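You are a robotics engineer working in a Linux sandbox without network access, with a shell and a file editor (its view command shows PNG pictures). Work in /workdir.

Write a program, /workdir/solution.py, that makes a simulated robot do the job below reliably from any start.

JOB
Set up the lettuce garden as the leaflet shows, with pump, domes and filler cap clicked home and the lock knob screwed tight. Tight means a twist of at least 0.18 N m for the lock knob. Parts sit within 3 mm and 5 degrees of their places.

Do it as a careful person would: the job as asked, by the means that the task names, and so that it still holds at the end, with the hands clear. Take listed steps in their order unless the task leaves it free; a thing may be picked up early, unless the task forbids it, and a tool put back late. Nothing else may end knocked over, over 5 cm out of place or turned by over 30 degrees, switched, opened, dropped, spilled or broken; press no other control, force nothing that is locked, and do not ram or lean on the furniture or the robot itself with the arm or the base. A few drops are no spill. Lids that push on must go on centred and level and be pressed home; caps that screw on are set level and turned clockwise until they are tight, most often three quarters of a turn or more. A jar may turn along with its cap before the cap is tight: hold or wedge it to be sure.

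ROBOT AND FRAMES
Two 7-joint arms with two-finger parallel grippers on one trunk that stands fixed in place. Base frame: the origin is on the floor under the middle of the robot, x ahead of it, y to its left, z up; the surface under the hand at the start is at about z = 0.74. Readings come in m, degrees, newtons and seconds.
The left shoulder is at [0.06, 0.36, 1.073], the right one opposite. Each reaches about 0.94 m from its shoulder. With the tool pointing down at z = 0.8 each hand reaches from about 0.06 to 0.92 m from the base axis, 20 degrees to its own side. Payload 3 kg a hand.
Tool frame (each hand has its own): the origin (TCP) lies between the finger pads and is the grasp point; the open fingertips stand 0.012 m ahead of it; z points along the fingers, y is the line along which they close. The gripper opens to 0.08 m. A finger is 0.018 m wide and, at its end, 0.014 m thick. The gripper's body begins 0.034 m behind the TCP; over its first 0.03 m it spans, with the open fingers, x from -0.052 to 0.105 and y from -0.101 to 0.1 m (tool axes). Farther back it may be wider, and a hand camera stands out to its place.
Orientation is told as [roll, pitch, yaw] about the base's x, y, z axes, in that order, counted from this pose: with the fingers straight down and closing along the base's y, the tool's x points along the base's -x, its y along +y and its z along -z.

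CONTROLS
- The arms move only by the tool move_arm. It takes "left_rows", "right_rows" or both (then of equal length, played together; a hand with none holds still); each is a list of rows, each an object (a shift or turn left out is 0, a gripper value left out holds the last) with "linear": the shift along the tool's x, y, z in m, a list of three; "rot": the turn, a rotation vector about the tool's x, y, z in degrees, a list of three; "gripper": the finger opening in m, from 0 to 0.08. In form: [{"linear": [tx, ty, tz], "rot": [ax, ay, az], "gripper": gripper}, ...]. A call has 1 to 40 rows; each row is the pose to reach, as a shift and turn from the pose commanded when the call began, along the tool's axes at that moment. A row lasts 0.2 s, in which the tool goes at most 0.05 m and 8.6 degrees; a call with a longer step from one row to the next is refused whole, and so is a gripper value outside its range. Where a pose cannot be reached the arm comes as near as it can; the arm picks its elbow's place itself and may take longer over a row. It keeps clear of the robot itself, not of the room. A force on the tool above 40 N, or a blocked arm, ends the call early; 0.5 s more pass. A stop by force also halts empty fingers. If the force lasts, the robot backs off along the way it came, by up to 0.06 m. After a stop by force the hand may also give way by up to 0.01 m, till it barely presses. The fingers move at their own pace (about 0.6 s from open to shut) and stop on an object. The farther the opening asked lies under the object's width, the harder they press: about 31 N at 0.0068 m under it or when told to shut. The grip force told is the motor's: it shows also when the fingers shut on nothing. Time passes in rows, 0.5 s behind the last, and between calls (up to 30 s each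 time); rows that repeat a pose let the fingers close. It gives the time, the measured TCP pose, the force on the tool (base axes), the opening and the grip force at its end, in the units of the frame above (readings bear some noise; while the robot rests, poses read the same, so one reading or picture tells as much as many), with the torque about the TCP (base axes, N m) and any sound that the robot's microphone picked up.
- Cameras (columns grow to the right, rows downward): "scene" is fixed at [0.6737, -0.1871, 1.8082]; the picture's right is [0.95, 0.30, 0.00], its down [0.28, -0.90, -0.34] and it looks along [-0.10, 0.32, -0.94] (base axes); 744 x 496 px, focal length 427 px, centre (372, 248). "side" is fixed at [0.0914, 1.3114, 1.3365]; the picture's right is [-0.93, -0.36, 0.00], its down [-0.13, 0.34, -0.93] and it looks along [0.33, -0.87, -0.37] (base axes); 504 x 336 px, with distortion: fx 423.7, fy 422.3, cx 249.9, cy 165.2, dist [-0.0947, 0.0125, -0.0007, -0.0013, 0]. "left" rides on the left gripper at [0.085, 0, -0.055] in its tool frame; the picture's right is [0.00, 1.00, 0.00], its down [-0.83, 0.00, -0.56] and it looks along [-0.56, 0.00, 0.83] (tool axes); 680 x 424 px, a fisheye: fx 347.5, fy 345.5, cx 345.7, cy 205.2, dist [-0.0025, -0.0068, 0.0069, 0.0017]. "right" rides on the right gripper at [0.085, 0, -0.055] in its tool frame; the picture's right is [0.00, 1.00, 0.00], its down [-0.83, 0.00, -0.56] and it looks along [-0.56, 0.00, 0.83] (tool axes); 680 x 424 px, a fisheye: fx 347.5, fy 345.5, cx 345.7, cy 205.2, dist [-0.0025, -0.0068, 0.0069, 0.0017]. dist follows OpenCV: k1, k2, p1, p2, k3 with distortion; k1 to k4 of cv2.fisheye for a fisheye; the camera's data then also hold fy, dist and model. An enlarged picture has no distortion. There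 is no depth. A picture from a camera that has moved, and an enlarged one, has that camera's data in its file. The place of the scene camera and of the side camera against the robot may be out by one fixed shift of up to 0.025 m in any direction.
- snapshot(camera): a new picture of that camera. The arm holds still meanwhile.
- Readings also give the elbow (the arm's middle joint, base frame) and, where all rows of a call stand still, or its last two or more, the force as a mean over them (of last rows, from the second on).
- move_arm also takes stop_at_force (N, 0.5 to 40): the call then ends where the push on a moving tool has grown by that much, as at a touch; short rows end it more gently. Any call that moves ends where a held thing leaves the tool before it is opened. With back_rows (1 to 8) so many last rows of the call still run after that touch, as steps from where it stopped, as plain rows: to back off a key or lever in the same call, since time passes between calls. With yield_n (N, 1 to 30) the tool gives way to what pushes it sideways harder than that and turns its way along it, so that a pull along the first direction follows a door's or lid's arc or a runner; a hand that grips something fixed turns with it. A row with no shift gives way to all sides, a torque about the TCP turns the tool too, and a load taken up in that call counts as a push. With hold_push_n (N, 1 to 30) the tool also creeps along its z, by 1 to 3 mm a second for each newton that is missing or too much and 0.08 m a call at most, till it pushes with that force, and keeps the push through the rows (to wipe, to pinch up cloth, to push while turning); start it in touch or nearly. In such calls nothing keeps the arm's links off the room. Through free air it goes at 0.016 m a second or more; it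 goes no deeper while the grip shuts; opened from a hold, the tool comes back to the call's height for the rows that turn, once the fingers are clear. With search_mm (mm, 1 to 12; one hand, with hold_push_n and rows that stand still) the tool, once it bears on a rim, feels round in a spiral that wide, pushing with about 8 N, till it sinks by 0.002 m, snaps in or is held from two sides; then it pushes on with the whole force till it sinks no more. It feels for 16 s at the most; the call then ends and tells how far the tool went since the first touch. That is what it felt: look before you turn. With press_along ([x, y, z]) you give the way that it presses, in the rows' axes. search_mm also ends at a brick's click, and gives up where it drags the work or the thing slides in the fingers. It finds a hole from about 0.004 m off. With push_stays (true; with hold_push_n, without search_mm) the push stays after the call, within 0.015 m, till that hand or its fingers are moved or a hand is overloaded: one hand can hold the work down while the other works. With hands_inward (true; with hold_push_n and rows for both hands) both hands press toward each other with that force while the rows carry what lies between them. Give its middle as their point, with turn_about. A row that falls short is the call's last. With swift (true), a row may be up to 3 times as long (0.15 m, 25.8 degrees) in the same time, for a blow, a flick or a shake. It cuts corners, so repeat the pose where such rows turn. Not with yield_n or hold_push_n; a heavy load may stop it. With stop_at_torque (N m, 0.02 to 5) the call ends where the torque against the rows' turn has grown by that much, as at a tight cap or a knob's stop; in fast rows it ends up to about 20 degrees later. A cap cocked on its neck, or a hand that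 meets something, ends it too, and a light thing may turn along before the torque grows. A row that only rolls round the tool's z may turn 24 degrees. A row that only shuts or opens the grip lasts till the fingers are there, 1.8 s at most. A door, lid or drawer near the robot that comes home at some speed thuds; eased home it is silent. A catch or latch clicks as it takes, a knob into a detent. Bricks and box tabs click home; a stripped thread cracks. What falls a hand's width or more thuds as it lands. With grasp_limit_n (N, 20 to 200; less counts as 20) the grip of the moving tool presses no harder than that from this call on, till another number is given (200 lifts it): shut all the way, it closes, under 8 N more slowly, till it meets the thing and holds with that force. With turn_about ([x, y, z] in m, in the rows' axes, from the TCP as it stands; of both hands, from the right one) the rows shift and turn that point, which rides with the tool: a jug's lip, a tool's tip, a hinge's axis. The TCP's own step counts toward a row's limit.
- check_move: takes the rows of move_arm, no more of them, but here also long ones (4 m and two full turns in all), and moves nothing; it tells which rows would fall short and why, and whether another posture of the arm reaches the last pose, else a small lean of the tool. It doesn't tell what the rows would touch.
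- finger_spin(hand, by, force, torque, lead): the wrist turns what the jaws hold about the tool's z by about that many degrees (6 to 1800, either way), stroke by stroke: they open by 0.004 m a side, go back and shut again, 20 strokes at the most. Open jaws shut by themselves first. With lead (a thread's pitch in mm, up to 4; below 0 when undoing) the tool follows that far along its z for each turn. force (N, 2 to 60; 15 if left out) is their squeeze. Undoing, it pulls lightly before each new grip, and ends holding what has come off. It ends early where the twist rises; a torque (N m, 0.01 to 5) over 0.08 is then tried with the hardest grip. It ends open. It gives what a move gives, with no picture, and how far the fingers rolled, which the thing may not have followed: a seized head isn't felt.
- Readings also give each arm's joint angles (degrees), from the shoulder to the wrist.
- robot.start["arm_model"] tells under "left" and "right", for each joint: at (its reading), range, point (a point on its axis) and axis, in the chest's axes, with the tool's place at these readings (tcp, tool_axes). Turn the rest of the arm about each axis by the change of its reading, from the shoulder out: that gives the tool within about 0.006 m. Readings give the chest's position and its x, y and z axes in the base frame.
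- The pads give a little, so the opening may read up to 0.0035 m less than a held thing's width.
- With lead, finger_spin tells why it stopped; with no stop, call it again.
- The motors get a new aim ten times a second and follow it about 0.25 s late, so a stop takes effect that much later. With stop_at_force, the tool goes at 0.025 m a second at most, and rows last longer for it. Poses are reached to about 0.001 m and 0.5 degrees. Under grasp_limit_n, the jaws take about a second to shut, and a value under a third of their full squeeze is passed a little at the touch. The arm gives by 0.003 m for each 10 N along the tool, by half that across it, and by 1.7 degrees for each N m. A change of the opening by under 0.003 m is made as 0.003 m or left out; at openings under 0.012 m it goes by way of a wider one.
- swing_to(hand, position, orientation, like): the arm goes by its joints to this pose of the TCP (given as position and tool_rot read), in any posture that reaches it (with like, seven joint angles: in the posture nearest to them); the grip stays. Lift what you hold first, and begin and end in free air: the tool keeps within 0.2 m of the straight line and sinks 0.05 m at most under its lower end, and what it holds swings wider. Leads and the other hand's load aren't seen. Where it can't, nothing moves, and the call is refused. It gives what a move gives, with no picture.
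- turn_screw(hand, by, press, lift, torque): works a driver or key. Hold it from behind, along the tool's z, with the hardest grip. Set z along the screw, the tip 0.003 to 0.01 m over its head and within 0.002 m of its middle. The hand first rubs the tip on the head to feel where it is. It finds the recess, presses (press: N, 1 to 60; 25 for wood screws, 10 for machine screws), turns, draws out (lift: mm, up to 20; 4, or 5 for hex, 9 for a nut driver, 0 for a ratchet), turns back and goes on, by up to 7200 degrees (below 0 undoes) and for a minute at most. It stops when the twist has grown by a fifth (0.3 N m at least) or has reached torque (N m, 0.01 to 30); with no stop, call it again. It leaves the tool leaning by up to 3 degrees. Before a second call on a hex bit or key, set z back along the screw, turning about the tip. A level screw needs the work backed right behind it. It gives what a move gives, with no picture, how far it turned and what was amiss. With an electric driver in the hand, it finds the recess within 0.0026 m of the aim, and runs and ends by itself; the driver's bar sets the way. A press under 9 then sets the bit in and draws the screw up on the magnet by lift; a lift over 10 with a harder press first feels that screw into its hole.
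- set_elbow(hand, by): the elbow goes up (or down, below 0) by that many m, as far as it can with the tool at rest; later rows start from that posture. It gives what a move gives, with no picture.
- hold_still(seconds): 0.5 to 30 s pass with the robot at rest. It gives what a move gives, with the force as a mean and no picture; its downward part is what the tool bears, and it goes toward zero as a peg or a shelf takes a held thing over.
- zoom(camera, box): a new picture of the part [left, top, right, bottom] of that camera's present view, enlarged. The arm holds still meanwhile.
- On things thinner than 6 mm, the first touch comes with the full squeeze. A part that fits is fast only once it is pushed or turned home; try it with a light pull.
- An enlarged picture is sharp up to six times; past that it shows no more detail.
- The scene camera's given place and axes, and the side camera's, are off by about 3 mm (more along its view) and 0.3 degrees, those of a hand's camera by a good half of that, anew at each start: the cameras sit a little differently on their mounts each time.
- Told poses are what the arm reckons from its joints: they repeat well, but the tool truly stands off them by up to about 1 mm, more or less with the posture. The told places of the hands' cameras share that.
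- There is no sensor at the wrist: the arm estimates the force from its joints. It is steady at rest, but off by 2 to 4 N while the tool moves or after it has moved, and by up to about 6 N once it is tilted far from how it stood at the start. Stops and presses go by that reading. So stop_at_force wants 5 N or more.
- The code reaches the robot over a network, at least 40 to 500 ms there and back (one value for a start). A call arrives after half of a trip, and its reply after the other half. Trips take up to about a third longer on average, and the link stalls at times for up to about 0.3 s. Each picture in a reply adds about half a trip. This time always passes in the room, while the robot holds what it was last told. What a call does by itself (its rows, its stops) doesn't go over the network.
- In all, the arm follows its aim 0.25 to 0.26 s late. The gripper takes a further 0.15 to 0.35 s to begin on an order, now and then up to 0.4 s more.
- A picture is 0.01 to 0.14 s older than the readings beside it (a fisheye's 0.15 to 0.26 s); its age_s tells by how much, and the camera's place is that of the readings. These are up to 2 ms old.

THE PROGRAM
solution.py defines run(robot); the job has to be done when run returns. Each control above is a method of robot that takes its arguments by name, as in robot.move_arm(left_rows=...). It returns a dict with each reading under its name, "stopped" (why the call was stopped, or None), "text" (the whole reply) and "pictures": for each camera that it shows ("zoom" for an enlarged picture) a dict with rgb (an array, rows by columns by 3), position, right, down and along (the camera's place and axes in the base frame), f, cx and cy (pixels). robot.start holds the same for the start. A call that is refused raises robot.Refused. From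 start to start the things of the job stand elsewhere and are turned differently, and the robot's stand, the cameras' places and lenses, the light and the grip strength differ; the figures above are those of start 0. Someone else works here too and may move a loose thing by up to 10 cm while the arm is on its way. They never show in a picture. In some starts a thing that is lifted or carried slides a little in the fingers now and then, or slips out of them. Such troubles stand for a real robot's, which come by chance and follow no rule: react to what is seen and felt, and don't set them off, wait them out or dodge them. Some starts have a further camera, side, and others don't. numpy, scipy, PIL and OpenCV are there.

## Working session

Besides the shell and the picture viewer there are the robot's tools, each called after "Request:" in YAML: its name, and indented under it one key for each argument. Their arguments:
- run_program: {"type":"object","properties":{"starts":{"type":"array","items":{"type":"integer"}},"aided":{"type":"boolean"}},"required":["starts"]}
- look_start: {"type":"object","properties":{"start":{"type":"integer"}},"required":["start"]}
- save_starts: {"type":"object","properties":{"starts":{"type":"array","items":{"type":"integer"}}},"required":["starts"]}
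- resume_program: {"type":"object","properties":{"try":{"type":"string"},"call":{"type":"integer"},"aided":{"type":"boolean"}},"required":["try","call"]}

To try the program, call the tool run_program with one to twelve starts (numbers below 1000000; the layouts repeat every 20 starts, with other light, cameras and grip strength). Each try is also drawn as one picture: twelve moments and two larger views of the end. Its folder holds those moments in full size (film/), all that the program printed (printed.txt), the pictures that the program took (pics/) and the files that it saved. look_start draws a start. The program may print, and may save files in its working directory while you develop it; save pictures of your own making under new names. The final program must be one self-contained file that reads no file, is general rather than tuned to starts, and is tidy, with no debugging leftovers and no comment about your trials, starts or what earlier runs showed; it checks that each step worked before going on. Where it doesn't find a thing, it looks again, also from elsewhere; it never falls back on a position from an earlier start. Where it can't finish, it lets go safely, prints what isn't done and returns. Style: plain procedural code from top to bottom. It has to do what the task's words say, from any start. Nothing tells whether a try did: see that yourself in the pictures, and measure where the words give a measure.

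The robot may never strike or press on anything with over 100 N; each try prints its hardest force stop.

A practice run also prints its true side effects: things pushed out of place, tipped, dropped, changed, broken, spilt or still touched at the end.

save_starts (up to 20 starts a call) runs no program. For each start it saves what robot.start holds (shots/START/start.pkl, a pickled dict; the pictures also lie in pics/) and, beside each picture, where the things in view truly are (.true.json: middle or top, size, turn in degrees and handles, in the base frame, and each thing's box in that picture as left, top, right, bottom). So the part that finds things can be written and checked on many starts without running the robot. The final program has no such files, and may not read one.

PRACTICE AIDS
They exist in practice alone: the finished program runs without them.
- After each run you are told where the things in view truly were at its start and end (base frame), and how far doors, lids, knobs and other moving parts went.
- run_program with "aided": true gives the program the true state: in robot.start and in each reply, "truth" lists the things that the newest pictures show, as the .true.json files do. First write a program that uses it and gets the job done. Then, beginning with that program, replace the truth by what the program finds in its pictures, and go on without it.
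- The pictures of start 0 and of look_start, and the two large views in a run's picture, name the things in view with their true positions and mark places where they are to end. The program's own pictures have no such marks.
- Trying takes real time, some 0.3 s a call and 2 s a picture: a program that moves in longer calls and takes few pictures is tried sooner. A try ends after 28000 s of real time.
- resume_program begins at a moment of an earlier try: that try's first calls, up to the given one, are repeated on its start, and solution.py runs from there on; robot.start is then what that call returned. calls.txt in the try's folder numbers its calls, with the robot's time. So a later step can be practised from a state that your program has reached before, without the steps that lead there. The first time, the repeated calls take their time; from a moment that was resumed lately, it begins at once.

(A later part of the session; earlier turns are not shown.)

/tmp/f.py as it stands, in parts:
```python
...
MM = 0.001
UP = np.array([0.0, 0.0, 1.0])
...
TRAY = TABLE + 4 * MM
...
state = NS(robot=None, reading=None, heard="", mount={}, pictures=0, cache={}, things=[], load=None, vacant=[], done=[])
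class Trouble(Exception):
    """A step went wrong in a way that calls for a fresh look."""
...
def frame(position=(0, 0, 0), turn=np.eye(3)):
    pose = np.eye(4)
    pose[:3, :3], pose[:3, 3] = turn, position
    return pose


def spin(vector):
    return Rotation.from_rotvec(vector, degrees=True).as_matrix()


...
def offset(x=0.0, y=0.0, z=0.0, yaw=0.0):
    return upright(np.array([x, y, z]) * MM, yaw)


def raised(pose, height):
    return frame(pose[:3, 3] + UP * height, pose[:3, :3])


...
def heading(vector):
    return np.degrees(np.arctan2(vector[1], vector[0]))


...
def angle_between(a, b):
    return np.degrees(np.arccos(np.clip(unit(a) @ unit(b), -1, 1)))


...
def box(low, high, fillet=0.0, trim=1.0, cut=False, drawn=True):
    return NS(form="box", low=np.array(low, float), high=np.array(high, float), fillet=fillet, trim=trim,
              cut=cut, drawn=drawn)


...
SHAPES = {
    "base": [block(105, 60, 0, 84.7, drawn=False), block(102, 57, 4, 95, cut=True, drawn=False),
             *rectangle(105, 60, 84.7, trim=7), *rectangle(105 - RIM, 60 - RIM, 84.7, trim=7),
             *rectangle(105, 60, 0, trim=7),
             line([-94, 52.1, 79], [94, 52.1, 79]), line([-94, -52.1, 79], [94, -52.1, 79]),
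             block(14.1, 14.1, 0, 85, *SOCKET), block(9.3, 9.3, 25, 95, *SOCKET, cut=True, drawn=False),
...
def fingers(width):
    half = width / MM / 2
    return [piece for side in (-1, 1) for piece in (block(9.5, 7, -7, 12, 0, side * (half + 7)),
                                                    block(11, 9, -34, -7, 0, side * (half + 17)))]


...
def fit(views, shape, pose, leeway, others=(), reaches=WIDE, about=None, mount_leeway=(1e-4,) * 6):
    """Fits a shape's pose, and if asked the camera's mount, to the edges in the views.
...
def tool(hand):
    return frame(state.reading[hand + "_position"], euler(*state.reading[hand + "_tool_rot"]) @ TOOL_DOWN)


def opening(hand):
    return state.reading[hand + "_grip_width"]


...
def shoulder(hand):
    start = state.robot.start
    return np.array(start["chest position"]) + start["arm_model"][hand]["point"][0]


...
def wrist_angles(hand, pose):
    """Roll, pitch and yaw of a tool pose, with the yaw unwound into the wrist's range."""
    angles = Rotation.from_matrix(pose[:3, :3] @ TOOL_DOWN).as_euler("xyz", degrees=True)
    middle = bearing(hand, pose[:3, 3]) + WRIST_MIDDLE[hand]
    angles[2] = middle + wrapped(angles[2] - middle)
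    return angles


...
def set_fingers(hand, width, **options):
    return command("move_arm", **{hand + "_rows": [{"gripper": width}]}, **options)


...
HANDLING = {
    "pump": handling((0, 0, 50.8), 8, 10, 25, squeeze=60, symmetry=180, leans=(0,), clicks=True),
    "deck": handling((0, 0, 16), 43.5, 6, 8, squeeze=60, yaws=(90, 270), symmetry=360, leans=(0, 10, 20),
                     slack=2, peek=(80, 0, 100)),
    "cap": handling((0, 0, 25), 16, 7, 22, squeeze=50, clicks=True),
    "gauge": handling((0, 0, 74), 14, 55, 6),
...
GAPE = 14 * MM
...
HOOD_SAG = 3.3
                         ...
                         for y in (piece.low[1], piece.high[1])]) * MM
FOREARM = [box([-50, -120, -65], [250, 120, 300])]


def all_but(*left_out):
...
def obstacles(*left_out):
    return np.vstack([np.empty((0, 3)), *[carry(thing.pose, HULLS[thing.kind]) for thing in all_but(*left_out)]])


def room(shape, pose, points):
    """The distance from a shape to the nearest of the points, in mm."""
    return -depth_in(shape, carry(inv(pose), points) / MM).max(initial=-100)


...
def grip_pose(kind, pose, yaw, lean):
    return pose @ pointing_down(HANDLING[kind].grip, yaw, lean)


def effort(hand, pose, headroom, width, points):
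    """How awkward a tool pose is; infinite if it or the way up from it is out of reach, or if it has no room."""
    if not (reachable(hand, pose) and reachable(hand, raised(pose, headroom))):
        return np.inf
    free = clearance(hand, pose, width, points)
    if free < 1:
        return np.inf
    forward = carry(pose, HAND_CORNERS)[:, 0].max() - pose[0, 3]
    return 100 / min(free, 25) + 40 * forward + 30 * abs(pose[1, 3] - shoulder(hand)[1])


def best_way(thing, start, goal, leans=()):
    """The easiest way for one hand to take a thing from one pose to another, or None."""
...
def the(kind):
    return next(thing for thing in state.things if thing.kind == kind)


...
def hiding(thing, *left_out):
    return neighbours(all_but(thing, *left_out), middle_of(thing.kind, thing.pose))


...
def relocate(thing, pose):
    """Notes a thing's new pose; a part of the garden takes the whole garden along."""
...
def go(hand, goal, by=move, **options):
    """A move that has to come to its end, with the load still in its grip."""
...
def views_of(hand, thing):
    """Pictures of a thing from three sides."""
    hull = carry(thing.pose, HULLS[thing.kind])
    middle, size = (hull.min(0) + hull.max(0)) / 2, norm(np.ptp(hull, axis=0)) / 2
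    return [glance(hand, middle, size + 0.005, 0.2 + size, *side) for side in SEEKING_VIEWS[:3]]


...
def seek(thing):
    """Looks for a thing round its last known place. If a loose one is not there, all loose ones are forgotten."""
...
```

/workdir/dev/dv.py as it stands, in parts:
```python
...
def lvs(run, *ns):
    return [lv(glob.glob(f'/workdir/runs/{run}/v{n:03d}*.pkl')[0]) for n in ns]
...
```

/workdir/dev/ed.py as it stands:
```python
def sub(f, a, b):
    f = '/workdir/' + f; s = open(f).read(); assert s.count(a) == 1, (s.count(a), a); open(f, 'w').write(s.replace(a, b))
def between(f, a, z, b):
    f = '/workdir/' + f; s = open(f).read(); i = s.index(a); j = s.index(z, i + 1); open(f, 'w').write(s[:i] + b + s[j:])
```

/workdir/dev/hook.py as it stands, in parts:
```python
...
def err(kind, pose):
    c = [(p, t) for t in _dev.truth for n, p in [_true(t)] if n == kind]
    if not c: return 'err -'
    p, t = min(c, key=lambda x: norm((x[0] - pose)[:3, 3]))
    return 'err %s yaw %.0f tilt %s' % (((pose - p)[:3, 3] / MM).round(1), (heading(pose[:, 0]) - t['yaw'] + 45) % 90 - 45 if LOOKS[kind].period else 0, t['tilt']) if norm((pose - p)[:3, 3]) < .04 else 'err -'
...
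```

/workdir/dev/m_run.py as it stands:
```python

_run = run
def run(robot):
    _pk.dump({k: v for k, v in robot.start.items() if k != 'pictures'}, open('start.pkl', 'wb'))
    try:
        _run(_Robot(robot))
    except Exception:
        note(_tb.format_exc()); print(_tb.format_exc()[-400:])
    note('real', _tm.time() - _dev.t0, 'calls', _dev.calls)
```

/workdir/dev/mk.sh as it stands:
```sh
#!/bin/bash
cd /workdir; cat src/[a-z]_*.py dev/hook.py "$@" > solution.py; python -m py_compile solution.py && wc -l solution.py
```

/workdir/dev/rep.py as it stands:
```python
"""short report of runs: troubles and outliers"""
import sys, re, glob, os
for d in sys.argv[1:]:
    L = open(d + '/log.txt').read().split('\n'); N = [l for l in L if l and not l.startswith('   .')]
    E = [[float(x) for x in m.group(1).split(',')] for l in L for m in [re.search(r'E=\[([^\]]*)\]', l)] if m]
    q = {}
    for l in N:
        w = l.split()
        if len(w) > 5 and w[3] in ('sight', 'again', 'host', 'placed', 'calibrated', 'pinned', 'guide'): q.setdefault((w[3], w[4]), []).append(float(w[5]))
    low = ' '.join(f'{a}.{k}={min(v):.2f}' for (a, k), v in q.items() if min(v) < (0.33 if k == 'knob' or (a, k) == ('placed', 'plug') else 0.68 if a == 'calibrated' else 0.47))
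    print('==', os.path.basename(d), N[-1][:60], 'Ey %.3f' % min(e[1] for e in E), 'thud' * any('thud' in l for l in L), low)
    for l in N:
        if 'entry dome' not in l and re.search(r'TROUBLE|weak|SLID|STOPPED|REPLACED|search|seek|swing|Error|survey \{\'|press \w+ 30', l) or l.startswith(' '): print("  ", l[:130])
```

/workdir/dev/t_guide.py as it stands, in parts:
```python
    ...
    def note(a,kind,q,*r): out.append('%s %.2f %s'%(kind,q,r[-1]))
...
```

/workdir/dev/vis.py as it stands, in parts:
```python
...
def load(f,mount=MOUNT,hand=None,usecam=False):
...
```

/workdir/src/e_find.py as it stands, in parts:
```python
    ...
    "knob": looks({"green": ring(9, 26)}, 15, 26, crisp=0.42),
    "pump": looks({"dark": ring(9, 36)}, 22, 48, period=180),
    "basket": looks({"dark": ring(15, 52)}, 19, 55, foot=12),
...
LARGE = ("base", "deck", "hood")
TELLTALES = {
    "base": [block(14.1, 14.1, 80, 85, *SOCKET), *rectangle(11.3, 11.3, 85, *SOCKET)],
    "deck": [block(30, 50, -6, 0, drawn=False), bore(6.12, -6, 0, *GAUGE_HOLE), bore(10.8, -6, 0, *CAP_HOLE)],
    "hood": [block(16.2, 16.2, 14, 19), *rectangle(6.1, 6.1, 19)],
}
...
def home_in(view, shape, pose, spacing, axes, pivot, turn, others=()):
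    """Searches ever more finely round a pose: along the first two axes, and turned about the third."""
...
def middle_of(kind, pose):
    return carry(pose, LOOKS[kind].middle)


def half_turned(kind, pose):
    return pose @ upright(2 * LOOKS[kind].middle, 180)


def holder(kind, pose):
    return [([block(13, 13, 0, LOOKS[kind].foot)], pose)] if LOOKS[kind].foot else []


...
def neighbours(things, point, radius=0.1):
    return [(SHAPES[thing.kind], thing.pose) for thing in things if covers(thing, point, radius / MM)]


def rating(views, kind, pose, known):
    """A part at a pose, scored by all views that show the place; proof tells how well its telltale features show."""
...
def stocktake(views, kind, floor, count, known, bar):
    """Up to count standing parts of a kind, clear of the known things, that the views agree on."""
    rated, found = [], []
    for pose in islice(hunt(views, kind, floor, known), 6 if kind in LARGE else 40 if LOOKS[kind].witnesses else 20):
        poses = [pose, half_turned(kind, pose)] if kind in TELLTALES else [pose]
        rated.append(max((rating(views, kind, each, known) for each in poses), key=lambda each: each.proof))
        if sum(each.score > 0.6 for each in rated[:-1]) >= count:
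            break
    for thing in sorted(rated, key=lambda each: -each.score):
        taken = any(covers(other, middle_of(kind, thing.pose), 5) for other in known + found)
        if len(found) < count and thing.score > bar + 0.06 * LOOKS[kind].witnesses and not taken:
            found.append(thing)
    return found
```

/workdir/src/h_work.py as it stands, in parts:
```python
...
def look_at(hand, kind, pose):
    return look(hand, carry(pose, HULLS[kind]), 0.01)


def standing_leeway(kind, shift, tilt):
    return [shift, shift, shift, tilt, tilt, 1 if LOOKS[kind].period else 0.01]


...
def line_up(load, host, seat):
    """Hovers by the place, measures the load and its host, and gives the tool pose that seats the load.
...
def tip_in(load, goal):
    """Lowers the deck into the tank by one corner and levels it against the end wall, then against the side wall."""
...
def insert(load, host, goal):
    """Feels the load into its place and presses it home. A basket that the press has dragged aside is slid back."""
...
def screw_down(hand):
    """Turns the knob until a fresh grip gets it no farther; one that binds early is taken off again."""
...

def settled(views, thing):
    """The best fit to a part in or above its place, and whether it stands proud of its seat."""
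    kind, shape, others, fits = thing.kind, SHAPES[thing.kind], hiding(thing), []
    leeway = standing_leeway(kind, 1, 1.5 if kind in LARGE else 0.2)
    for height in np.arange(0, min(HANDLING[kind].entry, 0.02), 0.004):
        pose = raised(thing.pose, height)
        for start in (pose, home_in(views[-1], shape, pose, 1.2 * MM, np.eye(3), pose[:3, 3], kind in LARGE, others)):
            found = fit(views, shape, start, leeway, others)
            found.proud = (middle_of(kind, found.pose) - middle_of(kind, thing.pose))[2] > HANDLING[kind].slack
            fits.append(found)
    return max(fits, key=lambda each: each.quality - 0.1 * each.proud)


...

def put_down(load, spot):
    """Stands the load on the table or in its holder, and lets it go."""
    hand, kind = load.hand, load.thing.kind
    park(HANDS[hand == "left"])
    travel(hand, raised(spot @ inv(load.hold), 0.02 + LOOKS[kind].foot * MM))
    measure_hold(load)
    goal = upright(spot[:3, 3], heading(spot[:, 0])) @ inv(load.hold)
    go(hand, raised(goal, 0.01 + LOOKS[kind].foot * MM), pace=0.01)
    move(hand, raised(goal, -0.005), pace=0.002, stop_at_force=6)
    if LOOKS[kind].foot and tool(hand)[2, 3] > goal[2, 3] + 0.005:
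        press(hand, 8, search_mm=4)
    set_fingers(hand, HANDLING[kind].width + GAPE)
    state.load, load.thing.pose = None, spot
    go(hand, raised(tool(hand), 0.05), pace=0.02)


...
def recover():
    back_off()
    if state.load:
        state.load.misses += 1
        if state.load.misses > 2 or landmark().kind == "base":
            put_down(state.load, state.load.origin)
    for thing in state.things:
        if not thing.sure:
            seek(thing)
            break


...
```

View /tmp/m.png

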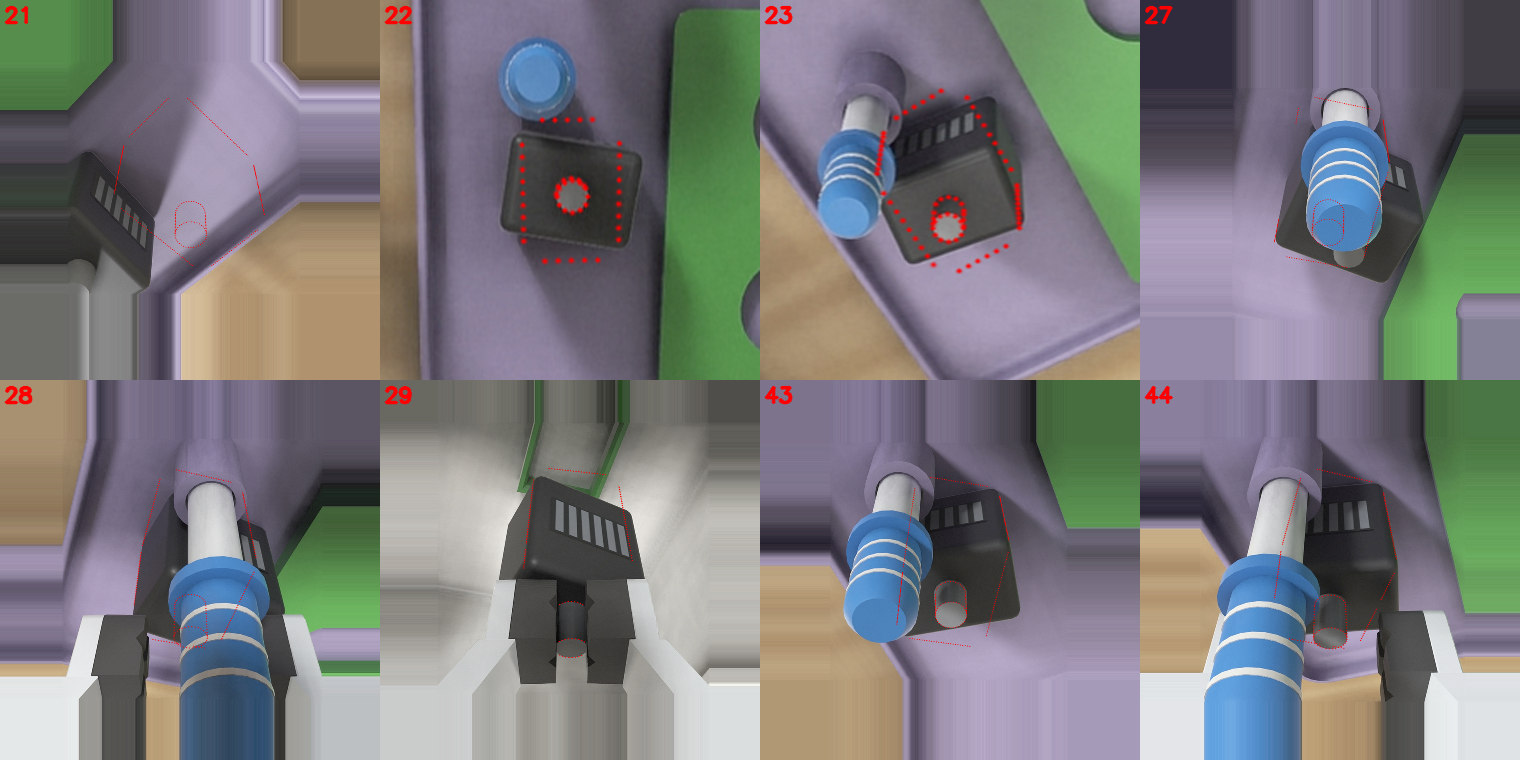

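```bash
cd /workdir && python - <<'E'
import sys; sys.path.insert(0,'dev')
from ed import *
sub('src/e_find.py','''def holder(kind, pose):''','''def lookalikes(kind, pose):
    """The poses that a coarse search cannot tell from this one."""
    if kind in TELLTALES:
        return [pose, half_turned(kind, pose)]
    return [pose @ offset(yaw=yaw) for yaw in np.arange(0, 180 if kind == "pump" else 1, 22.5)]


def holder(kind, pose):''')
sub('src/e_find.py','''        poses = [pose, half_turned(kind, pose)] if kind in TELLTALES else [pose]
        rated.append(max((rating(views, kind, each, known) for each in poses), key=lambda each: each.proof))
''','''        ratings = [rating(views, kind, each, known) for each in lookalikes(kind, pose)]
        rated.append(max(ratings, key=lambda each: (each.proof, each.score)))
''')
sub('src/e_find.py','''22, 48, period=180),''','''22, 48, period=180, crisp=0.6),''')
sub('src/f_plan.py','''FOREARM = [box([-50, -120, -65], [250, 120, 300])]
''','''FOREARM = [box([-50, -120, -65], [250, 120, 300])]
SIGHT_LINE = [box([0, -12, -60], [40, 12, -15])]
''')
sub('src/f_plan.py','''    return 100 / min(free, 25) + 40 * forward + 30 * abs(pose[1, 3] - shoulder(hand)[1])
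''','''    blind = room(SIGHT_LINE, pose, points) < 0
    return 100 / min(free, 25) + 40 * forward + 30 * abs(pose[1, 3] - shoulder(hand)[1]) + 40 * blind
''')
between('src/h_work.py','def settled(views, thing):','def put_down','''def let_go(load):
    """Opens the fingers as wide as the neighbours allow, since a part may cling to a finger that stays close."""
    hand, points = load.hand, obstacles(load.thing)
    *wide, narrow = HANDLING[load.thing.kind].width + GAPE * np.array([1, 0.75, 0.5])
    set_fingers(hand, next((width for width in wide if room(fingers(width), tool(hand), points) > 2), narrow))
    note("let go", load.thing.kind, (opening(hand) - HANDLING[load.thing.kind].width) / MM, room(fingers(opening(hand)), tool(hand), points))


def draw_away(hand):
    """Lifts the fingers off a part, and opens them further as soon as they are above its neighbours."""
    go(hand, raised(tool(hand), 0.028), pace=0.02)
    set_fingers(hand, min(0.08, opening(hand) + GAPE))
    go(hand, raised(tool(hand), 0.032), pace=0.02)


def settled(views, thing):
    """The best fit to a part in or above its place, and whether one that gives no click stands proud of its seat."""
    kind, how, shape, others, fits = thing.kind, HANDLING[thing.kind], SHAPES[thing.kind], hiding(thing), []
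    leeway = standing_leeway(kind, 1, 1.5 if kind in LARGE else 0.2)
    for height in [0] if how.clicks else np.arange(0, min(how.entry, 0.02), 0.004):
        pose = raised(thing.pose, height)
        for start in (pose, home_in(views[-1], shape, pose, 1.2 * MM, np.eye(3), pose[:3, 3], kind in LARGE, others)):
            found = fit(views, shape, start, leeway, others)
            found.proud = not how.clicks and (middle_of(kind, found.pose) - middle_of(kind, thing.pose))[2] > how.slack
            fits.append(found)
    return max(fits, key=lambda each: each.quality - 0.1 * each.proud)


def inspect(hand, thing):
    """Draws the hand away from a part that it has let go, and checks that the part has stayed all the way down."""
    kind, bar = thing.kind, 0.45 if thing.kind in LARGE else 0.2
    views = [] if HANDLING[kind].clicks else [look_at(hand, kind, thing.pose)]
    draw_away(hand)
    found = settled([*views, look_at(hand, kind, thing.pose)], thing)
    note("placed", kind, found.quality, (found.pose - thing.pose)[:3, 3] / MM, angle_between(found.pose[:3, 2], UP), found.proud, err(kind, thing.pose))
    if found.proud or found.quality < bar + 0.05:
        found = settled(views_of(hand, thing), thing)
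        note("REPLACED", kind, found.quality, (found.pose - thing.pose)[:3, 3] / MM, angle_between(found.pose[:3, 2], UP), found.proud, err(kind, thing.pose))
    if found.proud or found.quality < bar:
        thing.host, thing.pose, thing.sure = None, found.pose, found.quality >= bar
        raise Trouble(f"the {kind} does not sit in its place")
    if kind in LARGE:
        relocate(thing, found.pose)


def place(load, host, seat):
    """Seats the load and lets it go. A look shows that it is home, or the twist that the knob is."""
    hand, thing, kind = load.hand, load.thing, load.thing.kind
    goal = line_up(load, host, seat)
    if kind == "deck":
        tip_in(load, goal)
    else:
        insert(load, host, goal)
    if kind == "knob":
        screw_down(hand)
    else:
        let_go(load)
    state.load, thing.host, thing.seat = None, host, seat
    thing.pose = host.pose @ seat @ frame(turn=spin([HOOD_SAG * (kind == "hood"), 0, 0]))
    if kind == "knob":
        draw_away(hand)
    else:
        inspect(hand, thing)
    return thing


''')
sub('src/h_work.py','''    go(hand, raised(tool(hand), 0.05), pace=0.02)
''','''    draw_away(hand)
''')
sub('src/h_work.py','''            put_down(state.load, state.load.origin)
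    for thing in state.things:
        if not thing.sure:
            seek(thing)
            break
''','''            state.load.thing.sure = False
            put_down(state.load, state.load.origin)
    while doubted := [thing for thing in state.things if not thing.sure]:
        seek(doubted[0])
''')
E
dev/final.sh /tmp/f.py
cat > /tmp/a.py <<'E'
exec(open('/workdir/dev/dv.py').read())
for ns in ((22,23),(38,39)):
    V=lvs('044_start133',*ns); known=[t for t in V[0].things if t.kind!='pump']; t=time.time()
    for f in stocktake(V,'pump',TRAY,1,known,.42): print(f.score,f.pose[:3,3].round(4).tolist(),heading(f.pose[:,0]),time.time()-t)
state.robot=NS(start=pickle.load(open('runs/044_start133/start.pkl','rb')))
state.things=known+[f]; w=best_way(f,f.pose,the('base').pose@offset(z=5)); print(w, wrist_angles(w.hand,grip_pose('pump',f.pose,w.yaw,0)))
E
python /tmp/a.py
```

```text
1515 /tmp/f.py
0.8010401609351974 [0.6031, 0.1776, 0.7439] 80.96931522909917 1.7015442848205566
0.8138026929007293 [0.6007, 0.1712, 0.7439] 77.05639527794216 1.8240687847137451
namespace(hand='left', yaw=135, lean=0, turn=0, effort=np.float64(102.68215168907739)) [  -0.      0.   -147.94]
```

```bash
cd /workdir && dev/mk.sh dev/m_run.py; cat > dev/chk.py <<'E'
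"""reads pasted 'truly, at the end' lines; not used by the program"""
E
rm dev/chk.py; ls runs/044_start132 | grep -v '^v'
```

```text
1590 solution.py
calls.txt
film
film.png
log.txt
pics
printed.txt
solution.py
start.pkl
```

Request:
run_program:
  starts: [132,133,134,135,136,137]

```text
start 132: the program ran to its end; ended at 1246 s after 736 calls; force stops 0; side effects: none; picture: runs/047_start132/film.png
truly, at the start (base frame, m): garden base middle [0.695, 0.098, 0.782], turned -80.0 degrees; grow deck middle [0.712, 0.415, 0.757], turned -90.0 degrees; water gauge middle [0.675, 0.275, 0.785], turned -90.0 degrees; grow basket middle [0.612, 0.487, 0.771], turned -90.0 degrees; seed plug middle [0.553, 0.487, 0.774], turned -90.0 degrees; grow basket middle [0.612, 0.419, 0.771], turned -90.0 degrees; seed plug middle [0.553, 0.419, 0.774], turned -90.0 degrees; grow basket middle [0.612, 0.351, 0.771], turned -90.0 degrees; seed plug middle [0.553, 0.351, 0.774], turned -90.0 degrees; grow basket middle [0.612, 0.283, 0.771], turned -90.0 degrees; seed plug middle [0.553, 0.283, 0.774], turned -90.0 degrees; lamp post middle [0.751, -0.29, 0.859], turned -88.0 degrees; lamp hood middle [0.699, -0.149, 0.757], turned -88.0 degrees; water pump middle [0.74, 0.275, 0.768], turned -90.0 degrees; grow dome middle [0.5, -0.075, 0.758], turned 160.0 degrees; grow dome middle [0.563, -0.142, 0.762], turned -88.0 degrees
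truly, at the end (base frame, m): garden base middle [0.696, 0.098, 0.782], turned -80.0 degrees; grow deck middle [0.683, 0.095, 0.832], turned -80.0 degrees; water gauge middle [0.719, 0.101, 0.811], turned -95.0 degrees; grow basket middle [0.721, 0.039, 0.812], turned -79.0 degrees; seed plug middle [0.722, 0.039, 0.819], turned -97.0 degrees; grow basket middle [0.668, 0.029, 0.812], turned -123.0 degrees; seed plug middle [0.669, 0.028, 0.819], turned -64.0 degrees; grow basket middle [0.646, 0.151, 0.812], turned -124.0 degrees; seed plug middle [0.646, 0.151, 0.819], turned -63.0 degrees; grow basket middle [0.699, 0.161, 0.812], turned -50.0 degrees; seed plug middle [0.7, 0.161, 0.819], turned -95.0 degrees; lamp post middle [0.754, 0.109, 0.881], turned -80.0 degrees; lamp hood middle [0.702, 0.099, 0.978], turned -80.0 degrees; water pump middle [0.682, 0.096, 0.77], turned -79.0 degrees; grow dome middle [0.646, 0.151, 0.855], turned 155.0 degrees; grow dome middle [0.699, 0.161, 0.855], turned -47.0 degrees
The lettuce garden is set up.

start 133: the program ran to its end; ended at 1266 s after 779 calls; force stops 0; side effects: none; picture: runs/047_start133/film.png
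truly, at the start (base frame, m): garden base middle [0.57, 0.023, 0.782], turned 3.0 degrees; grow deck middle [0.613, 0.307, 0.757], turned -91.0 degrees; water gauge middle [0.575, 0.168, 0.785], turned -91.0 degrees; grow basket middle [0.514, 0.38, 0.771], turned -91.0 degrees; seed plug middle [0.455, 0.381, 0.774], turned -91.0 degrees; grow basket middle [0.513, 0.312, 0.771], turned -91.0 degrees; seed plug middle [0.454, 0.313, 0.774], turned -91.0 degrees; grow basket middle [0.513, 0.244, 0.771], turned -91.0 degrees; seed plug middle [0.454, 0.245, 0.774], turned -91.0 degrees; grow basket middle [0.512, 0.176, 0.771], turned -91.0 degrees; seed plug middle [0.453, 0.177, 0.774], turned -91.0 degrees; lamp post middle [0.663, -0.425, 0.859], turned -93.0 degrees; lamp hood middle [0.625, -0.281, 0.757], turned -93.0 degrees; water pump middle [0.64, 0.167, 0.768], turned -91.0 degrees; grow dome middle [0.604, -0.114, 0.758], turned -65.0 degrees; grow dome middle [0.49, -0.261, 0.762], turned -93.0 degrees
truly, at the end (base frame, m): garden base middle [0.571, 0.024, 0.782], turned 3.0 degrees; grow deck middle [0.572, 0.011, 0.832], turned 3.0 degrees; water gauge middle [0.57, 0.048, 0.811], turned -89.0 degrees; grow basket middle [0.512, -0.019, 0.812], turned -45.0 degrees; seed plug middle [0.513, -0.018, 0.819], turned -120.0 degrees; grow basket middle [0.509, 0.036, 0.812], turned -133.0 degrees; seed plug middle [0.51, 0.035, 0.819], turned -118.0 degrees; grow basket middle [0.636, -0.013, 0.812], turned -43.0 degrees; seed plug middle [0.637, -0.013, 0.819], turned -117.0 degrees; grow basket middle [0.632, 0.041, 0.812], turned -134.0 degrees; seed plug middle [0.631, 0.042, 0.819], turned -88.0 degrees; lamp post middle [0.568, 0.083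, 0.881], turned -87.0 degrees; lamp hood middle [0.57, 0.031, 0.978], turned 2.0 degrees; water pump middle [0.571, 0.01, 0.77], turned 3.0 degrees; grow dome middle [0.632, 0.041, 0.855], turned -62.0 degrees; grow dome middle [0.636, -0.013, 0.855], turned -120.0 degrees
At the cap: the cap is not where it was.
At the post: the post stuck in its holder.
At the post: the post stuck in its holder.
The lettuce garden is set up.

start 134: the program ran to its end; ended at 1356 s after 775 calls; force stops 0; side effects: none; picture: runs/047_start134/film.png
truly, at the start (base frame, m): garden base middle [0.707, 0.101, 0.782], turned -99.0 degrees; grow deck middle [0.762, 0.415, 0.757], turned -90.0 degrees; water gauge middle [0.725, 0.275, 0.785], turned -90.0 degrees; grow basket middle [0.662, 0.487, 0.771], turned -90.0 degrees; seed plug middle [0.603, 0.487, 0.774], turned -90.0 degrees; grow basket middle [0.662, 0.419, 0.771], turned -90.0 degrees; seed plug middle [0.603, 0.419, 0.774], turned -90.0 degrees; grow basket middle [0.662, 0.351, 0.771], turned -90.0 degrees; seed plug middle [0.603, 0.351, 0.774], turned -90.0 degrees; grow basket middle [0.662, 0.283, 0.771], turned -90.0 degrees; seed plug middle [0.603, 0.283, 0.774], turned -90.0 degrees; lamp post middle [0.84, -0.329, 0.859], turned -80.0 degrees; lamp hood middle [0.769, -0.197, 0.757], turned -80.0 degrees; water pump middle [0.79, 0.275, 0.768], turned -90.0 degrees; grow dome middle [0.561, -0.025, 0.758], turned 46.0 degrees; grow dome middle [0.633, -0.209, 0.762], turned -80.0 degrees
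truly, at the end (base frame, m): garden base middle [0.708, 0.1, 0.782], turned -99.0 degrees; grow deck middle [0.695, 0.101, 0.832], turned -99.0 degrees; water gauge middle [0.731, 0.096, 0.811], turned -84.0 degrees; grow basket middle [0.659, 0.044, 0.812], turned -100.0 degrees; seed plug middle [0.71, 0.035, 0.819], turned -89.0 degrees; grow basket middle [0.732, 0.158, 0.812], turned -56.0 degrees; seed plug middle [0.659, 0.044, 0.819], turned -116.0 degrees; grow basket middle [0.678, 0.166, 0.812], turned -54.0 degrees; seed plug middle [0.678, 0.166, 0.819], turned -115.0 degrees; grow basket middle [0.711, 0.035, 0.812], turned -54.0 degrees; seed plug middle [0.731, 0.158, 0.819], turned -85.0 degrees; lamp post middle [0.767, 0.09, 0.881], turned -99.0 degrees; lamp hood middle [0.715, 0.098, 0.978], turned -99.0 degrees; water pump middle [0.694, 0.102, 0.77], turned -99.0 degrees; grow dome middle [0.678, 0.166, 0.855], turned 36.0 degrees; grow dome middle [0.732, 0.158, 0.855], turned -75.0 degrees
At the dome: the dome is not where it was.
The lettuce garden is set up.

start 135: the program ran to its end; ended at 1474 s after 718 calls; force stops 0; side effects: none; picture: runs/047_start135/film.png
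truly, at the start (base frame, m): garden base middle [0.56, 0.038, 0.782], turned 91.0 degrees; grow deck middle [0.652, 0.354, 0.757], turned -88.0 degrees; water gauge middle [0.621, 0.212, 0.785], turned -88.0 degrees; grow basket middle [0.549, 0.422, 0.771], turned -88.0 degrees; seed plug middle [0.49, 0.419, 0.774], turned -88.0 degrees; grow basket middle [0.552, 0.354, 0.771], turned -88.0 degrees; seed plug middle [0.493, 0.351, 0.774], turned -88.0 degrees; grow basket middle [0.555, 0.286, 0.771], turned -88.0 degrees; seed plug middle [0.496, 0.283, 0.774], turned -88.0 degrees; grow basket middle [0.558, 0.218, 0.771], turned -88.0 degrees; seed plug middle [0.499, 0.215, 0.774], turned -88.0 degrees; lamp post middle [0.696, -0.352, 0.859], turned -83.0 degrees; lamp hood middle [0.632, -0.217, 0.757], turned -83.0 degrees; water pump middle [0.686, 0.215, 0.768], turned -88.0 degrees; grow dome middle [0.68, -0.034, 0.758], turned 123.0 degrees; grow dome middle [0.495, -0.223, 0.762], turned -83.0 degrees
truly, at the end (base frame, m): garden base middle [0.56, 0.039, 0.782], turned 91.0 degrees; grow deck middle [0.574, 0.04, 0.832], turned 91.0 degrees; water gauge middle [0.538, 0.038, 0.811], turned -86.0 degrees; grow basket middle [0.548, -0.024, 0.812], turned -86.0 degrees; seed plug middle [0.548, -0.023, 0.819], turned -86.0 degrees; grow basket middle [0.603, -0.022, 0.812], turned -131.0 degrees; seed plug middle [0.603, -0.022, 0.819], turned -117.0 degrees; grow basket middle [0.6, 0.103, 0.812], turned -132.0 degrees; seed plug middle [0.601, 0.103, 0.819], turned -57.0 degrees; grow basket middle [0.545, 0.1, 0.812], turned -146.0 degrees; seed plug middle [0.545, 0.101, 0.819], turned -71.0 degrees; lamp post middle [0.501, 0.038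, 0.881], turned -89.0 degrees; lamp hood middle [0.553, 0.039, 0.978], turned 91.0 degrees; water pump middle [0.574, 0.039, 0.77], turned -88.0 degrees; grow dome middle [0.545, 0.1, 0.855], turned 154.0 degrees; grow dome middle [0.6, 0.103, 0.855], turned -82.0 degrees
The lettuce garden is set up.

start 136: the program ran to its end; ended at 1464 s after 711 calls; force stops 0; side effects: none; picture: runs/047_start136/film.png
truly, at the start (base frame, m): garden base middle [0.621, -0.044, 0.782], turned -14.0 degrees; grow deck middle [0.667, 0.256, 0.757], turned -89.0 degrees; water gauge middle [0.633, 0.116, 0.785], turned -89.0 degrees; grow basket middle [0.565, 0.326, 0.771], turned -89.0 degrees; seed plug middle [0.506, 0.325, 0.774], turned -89.0 degrees; grow basket middle [0.567, 0.258, 0.771], turned -89.0 degrees; seed plug middle [0.508, 0.257, 0.774], turned -89.0 degrees; grow basket middle [0.568, 0.19, 0.771], turned -89.0 degrees; seed plug middle [0.51, 0.189, 0.774], turned -89.0 degrees; grow basket middle [0.57, 0.122, 0.771], turned -89.0 degrees; seed plug middle [0.511, 0.121, 0.774], turned -89.0 degrees; lamp post middle [0.695, -0.455, 0.859], turned -90.0 degrees; lamp hood middle [0.649, -0.313, 0.757], turned -90.0 degrees; water pump middle [0.698, 0.117, 0.768], turned -89.0 degrees; grow dome middle [0.453, -0.22, 0.758], turned 54.0 degrees; grow dome middle [0.512, -0.301, 0.762], turned -90.0 degrees
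truly, at the end (base frame, m): garden base middle [0.621, -0.043, 0.782], turned -15.0 degrees; grow deck middle [0.618, -0.057, 0.832], turned -15.0 degrees; water gauge middle [0.628, -0.023, 0.811], turned -45.0 degrees; grow basket middle [0.552, -0.068, 0.812], turned -59.0 degrees; seed plug middle [0.552, -0.068, 0.819], turned -60.0 degrees; grow basket middle [0.566, -0.014, 0.812], turned -62.0 degrees; seed plug middle [0.566, -0.015, 0.819], turned -62.0 degrees; grow basket middle [0.67, -0.099, 0.812], turned -61.0 degrees; seed plug middle [0.671, -0.099, 0.819], turned -60.0 degrees; grow basket middle [0.685, -0.048, 0.812], turned -148.0 degrees; seed plug middle [0.685, -0.049, 0.819], turned -89.0 degrees; lamp post middle [0.637, 0.014, 0.881], turned -105.0 degrees; lamp hood middle [0.623, -0.037, 0.978], turned -15.0 degrees; water pump middle [0.618, -0.057, 0.77], turned -15.0 degrees; grow dome middle [0.685, -0.048, 0.855], turned 67.0 degrees; grow dome middle [0.566, -0.014, 0.855], turned -78.0 degrees
The lettuce garden is set up.

start 137: the program ran to its end; ended at 1177 s after 711 calls; force stops 0; side effects: none; picture: runs/047_start137/film.png
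truly, at the start (base frame, m): garden base middle [0.484, 0.002, 0.782], turned -76.0 degrees; grow deck middle [0.612, 0.315, 0.757], turned -90.0 degrees; water gauge middle [0.575, 0.175, 0.785], turned -90.0 degrees; grow basket middle [0.512, 0.387, 0.771], turned -90.0 degrees; seed plug middle [0.453, 0.387, 0.774], turned -90.0 degrees; grow basket middle [0.512, 0.319, 0.771], turned -90.0 degrees; seed plug middle [0.453, 0.319, 0.774], turned -90.0 degrees; grow basket middle [0.512, 0.251, 0.771], turned -90.0 degrees; seed plug middle [0.453, 0.251, 0.774], turned -90.0 degrees; grow basket middle [0.512, 0.183, 0.771], turned -90.0 degrees; seed plug middle [0.453, 0.183, 0.774], turned -90.0 degrees; lamp post middle [0.658, -0.448, 0.859], turned -91.0 degrees; lamp hood middle [0.612, -0.306, 0.757], turned -91.0 degrees; water pump middle [0.64, 0.175, 0.768], turned -90.0 degrees; grow dome middle [0.646, -0.103, 0.758], turned -85.0 degrees; grow dome middle [0.476, -0.292, 0.762], turned -91.0 degrees
truly, at the end (base frame, m): garden base middle [0.485, 0.001, 0.782], turned -76.0 degrees; grow deck middle [0.472, -0.002, 0.832], turned -76.0 degrees; water gauge middle [0.508, 0.007, 0.811], turned -92.0 degrees; grow basket middle [0.431, 0.052, 0.812], turned -121.0 degrees; seed plug middle [0.431, 0.052, 0.819], turned -91.0 degrees; grow basket middle [0.482, 0.065, 0.812], turned -122.0 degrees; seed plug middle [0.482, 0.065, 0.819], turned -121.0 degrees; grow basket middle [0.46, -0.07, 0.812], turned -122.0 degrees; seed plug middle [0.461, -0.069, 0.819], turned -61.0 degrees; grow basket middle [0.513, -0.056, 0.812], turned -106.0 degrees; seed plug middle [0.513, -0.056, 0.819], turned -46.0 degrees; lamp post middle [0.542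, 0.016, 0.881], turned -76.0 degrees; lamp hood middle [0.491, 0.003, 0.978], turned -76.0 degrees; water pump middle [0.471, -0.002, 0.77], turned -75.0 degrees; grow dome middle [0.513, -0.056, 0.855], turned -100.0 degrees; grow dome middle [0.46, -0.07, 0.855], turned -92.0 degrees
The lettuce garden is set up.
```

```bash
cd /workdir; python dev/rep.py runs/047*; for p in pump cap dome; do grep -h "placed $p" runs/047*/log.txt | awk '{print $6}' | sort -n | tr '\n' ' '; echo; done; grep -h "let go" runs/047*/log.txt | awk '{printf "%s %.0f\n", $6, $7}' | sort | uniq -c | tr '\n' ';'
```

```text
== 047_start132 #736 v147 c106 real 1.06e+03 calls 736 Ey -0.401  placed.basket=0.41
== 047_start133 #779 v156 c111 real 1.12e+03 calls 779 Ey -0.398  host.base=0.45 again.cap=0.06
   #187 v43 c69 TROUBLE cap the cap is not where it was
   #199 v45 c70 seek cap 2 0.748 [24.28 18.18 -0.87] err -
   #644 v132 c99 TROUBLE post the post stuck in its holder
   #656 v134 c100 seek post 2 0.641 [ 0.65 -0.09 -0.8 ] err -
   #668 v136 c101 TROUBLE post the post stuck in its holder
   #680 v138 c103 seek post 2 0.652 [ 1.43  0.18 -0.84] err -
== 047_start134 #775 v153 c117 real 1.21e+03 calls 775 Ey -0.420  sight.dome=0.18
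   #329 v73 c83 weak deck 0.544 [-0.98 -0.45 -0.16]
   #559 v117 c103 TROUBLE dome the dome is not where it was
   #570 v119 c103 seek dome 2 0.737 [ 23.17 -18.79  -0.12] err -
   #679 v140 c108 weak post 0.635 [-0.15 -0.55  0.03]
== 047_start135 #718 v144 c102 real 1.18e+03 calls 718 Ey -0.398  
   #326 v71 c76 hold SLID basket 0.405 0.891 [ 0.11 -0.06 -1.55] [-0.45  0.16  0.  ] err -
== 047_start136 #711 v144 c111 real 1.17e+03 calls 711 Ey -0.400  placed.basket=0.32 sight.plug=0.45
   #231 v52 c71 weak deck 0.558 [-0.21 -0.35  0.17]
   #571 v120 c100 weak basket 0.607 [0.83 0.52 0.53]
== 047_start137 #711 v144 c101 real 1.03e+03 calls 711 Ey -0.399  
   #227 v50 c67 hold SLID gauge 0.795 0.937 [ 1.13  0.08 -0.78] [ 0.2  -2.05 -0.  ] err -
   #540 v114 c90 hold SLID dome 0.646 0.805 [-0.72  0.28  1.04] [-0.39  0.66 -0.  ] err -
0.835 0.838 0.838 0.84 0.858 0.868 
0.711 0.732 0.742 0.815 0.815 0.835 
0.874 0.902 0.904 0.907 0.907 0.908 0.911 0.913 0.915 0.915 0.916 0.92 0.922 0.929 0.933 0.934 0.937 0.937 0.943 0.947 0.951 0.957 0.96 0.966 
      1 basket 10;      6 basket 11;     14 basket 14;      3 basket 7;      6 cap 14;      6 deck 14;     24 dome 14;      6 gauge 14;      6 hood 14;     24 plug 14;      6 post 14;      1 pump 13;      5 pump 14;
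```

```bash
cd /workdir; cp -r src dev/src_047; ls; ls src dev | head -100; wc -l src/*; cat dev/final.sh dev/mk.sh
```

```text
__pycache__
dev
pics
runs
shots
solution.py
src
start0
dev:
cal1.py
cal2.py
cal3.pkl
cal3.py
cal4.py
cal5.py
dv.py
ed.py
ends.py
final.sh
final_029.py
final_043.py
g_work_old.py
holdstat.py
hook.py
lib0.py
m_aided.py
m_deck.py
m_probe.py
m_run.py
m_survey.py
m_torque.py
mk.sh
mont.py
probe.sh
rep.py
src_013
src_019
src_020
src_022
src_025
src_029
src_043
src_047
t_all.sh
t_cal.py
t_cham.py
t_guide.py
t_ho.py
t_hold.py
t_host.py
t_host2.py
t_hunt.py
t_insp.py
t_pin.py
t_pin2.py
t_plan.py
t_post.py
t_post2.py
t_post3.py
t_stock.py
t_stock2.py
trace.py
vis.py

src:
a_geom.py
b_parts.py
c_fit.py
d_arm.py
e_find.py
f_plan.py
g_look.py
h_work.py
   95 src/a_geom.py
  156 src/b_parts.py
  166 src/c_fit.py
  168 src/d_arm.py
  222 src/e_find.py
  102 src/f_plan.py
  169 src/g_look.py
  463 src/h_work.py
 1541 total
#!/bin/bash
cd /workdir; cat src/[a-z]_*.py | grep -vE '^\s*note\(' > ${1:-solution.py}; python -m py_compile ${1:-solution.py} && wc -l ${1:-solution.py}; awk 'length>120{print FILENAME": "FNR": "length}' ${1:-solution.py}
#!/bin/bash
cd /workdir; cat src/[a-z]_*.py dev/hook.py "$@" > solution.py; python -m py_compile solution.py && wc -l solution.py
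```

```bash
cd /workdir; ls runs | tail -20; grep -n -i "stuck" -r runs/047*/log.txt runs/047*/printed.txt | head
```

```text
043_start124
043_start125
043_start126
043_start127
043_start128
043_start129
044_start125
044_start128
044_start130
044_start131
044_start132
044_start133
045_start132
046_start132
047_start132
047_start133
047_start134
047_start135
047_start136
047_start137
runs/047_start133/log.txt:567:#644 v132 c99 TROUBLE post the post stuck in its holder
runs/047_start133/log.txt:589:#668 v136 c101 TROUBLE post the post stuck in its holder
runs/047_start133/printed.txt:2:At the post: the post stuck in its holder.
runs/047_start133/printed.txt:3:At the post: the post stuck in its holder.
```

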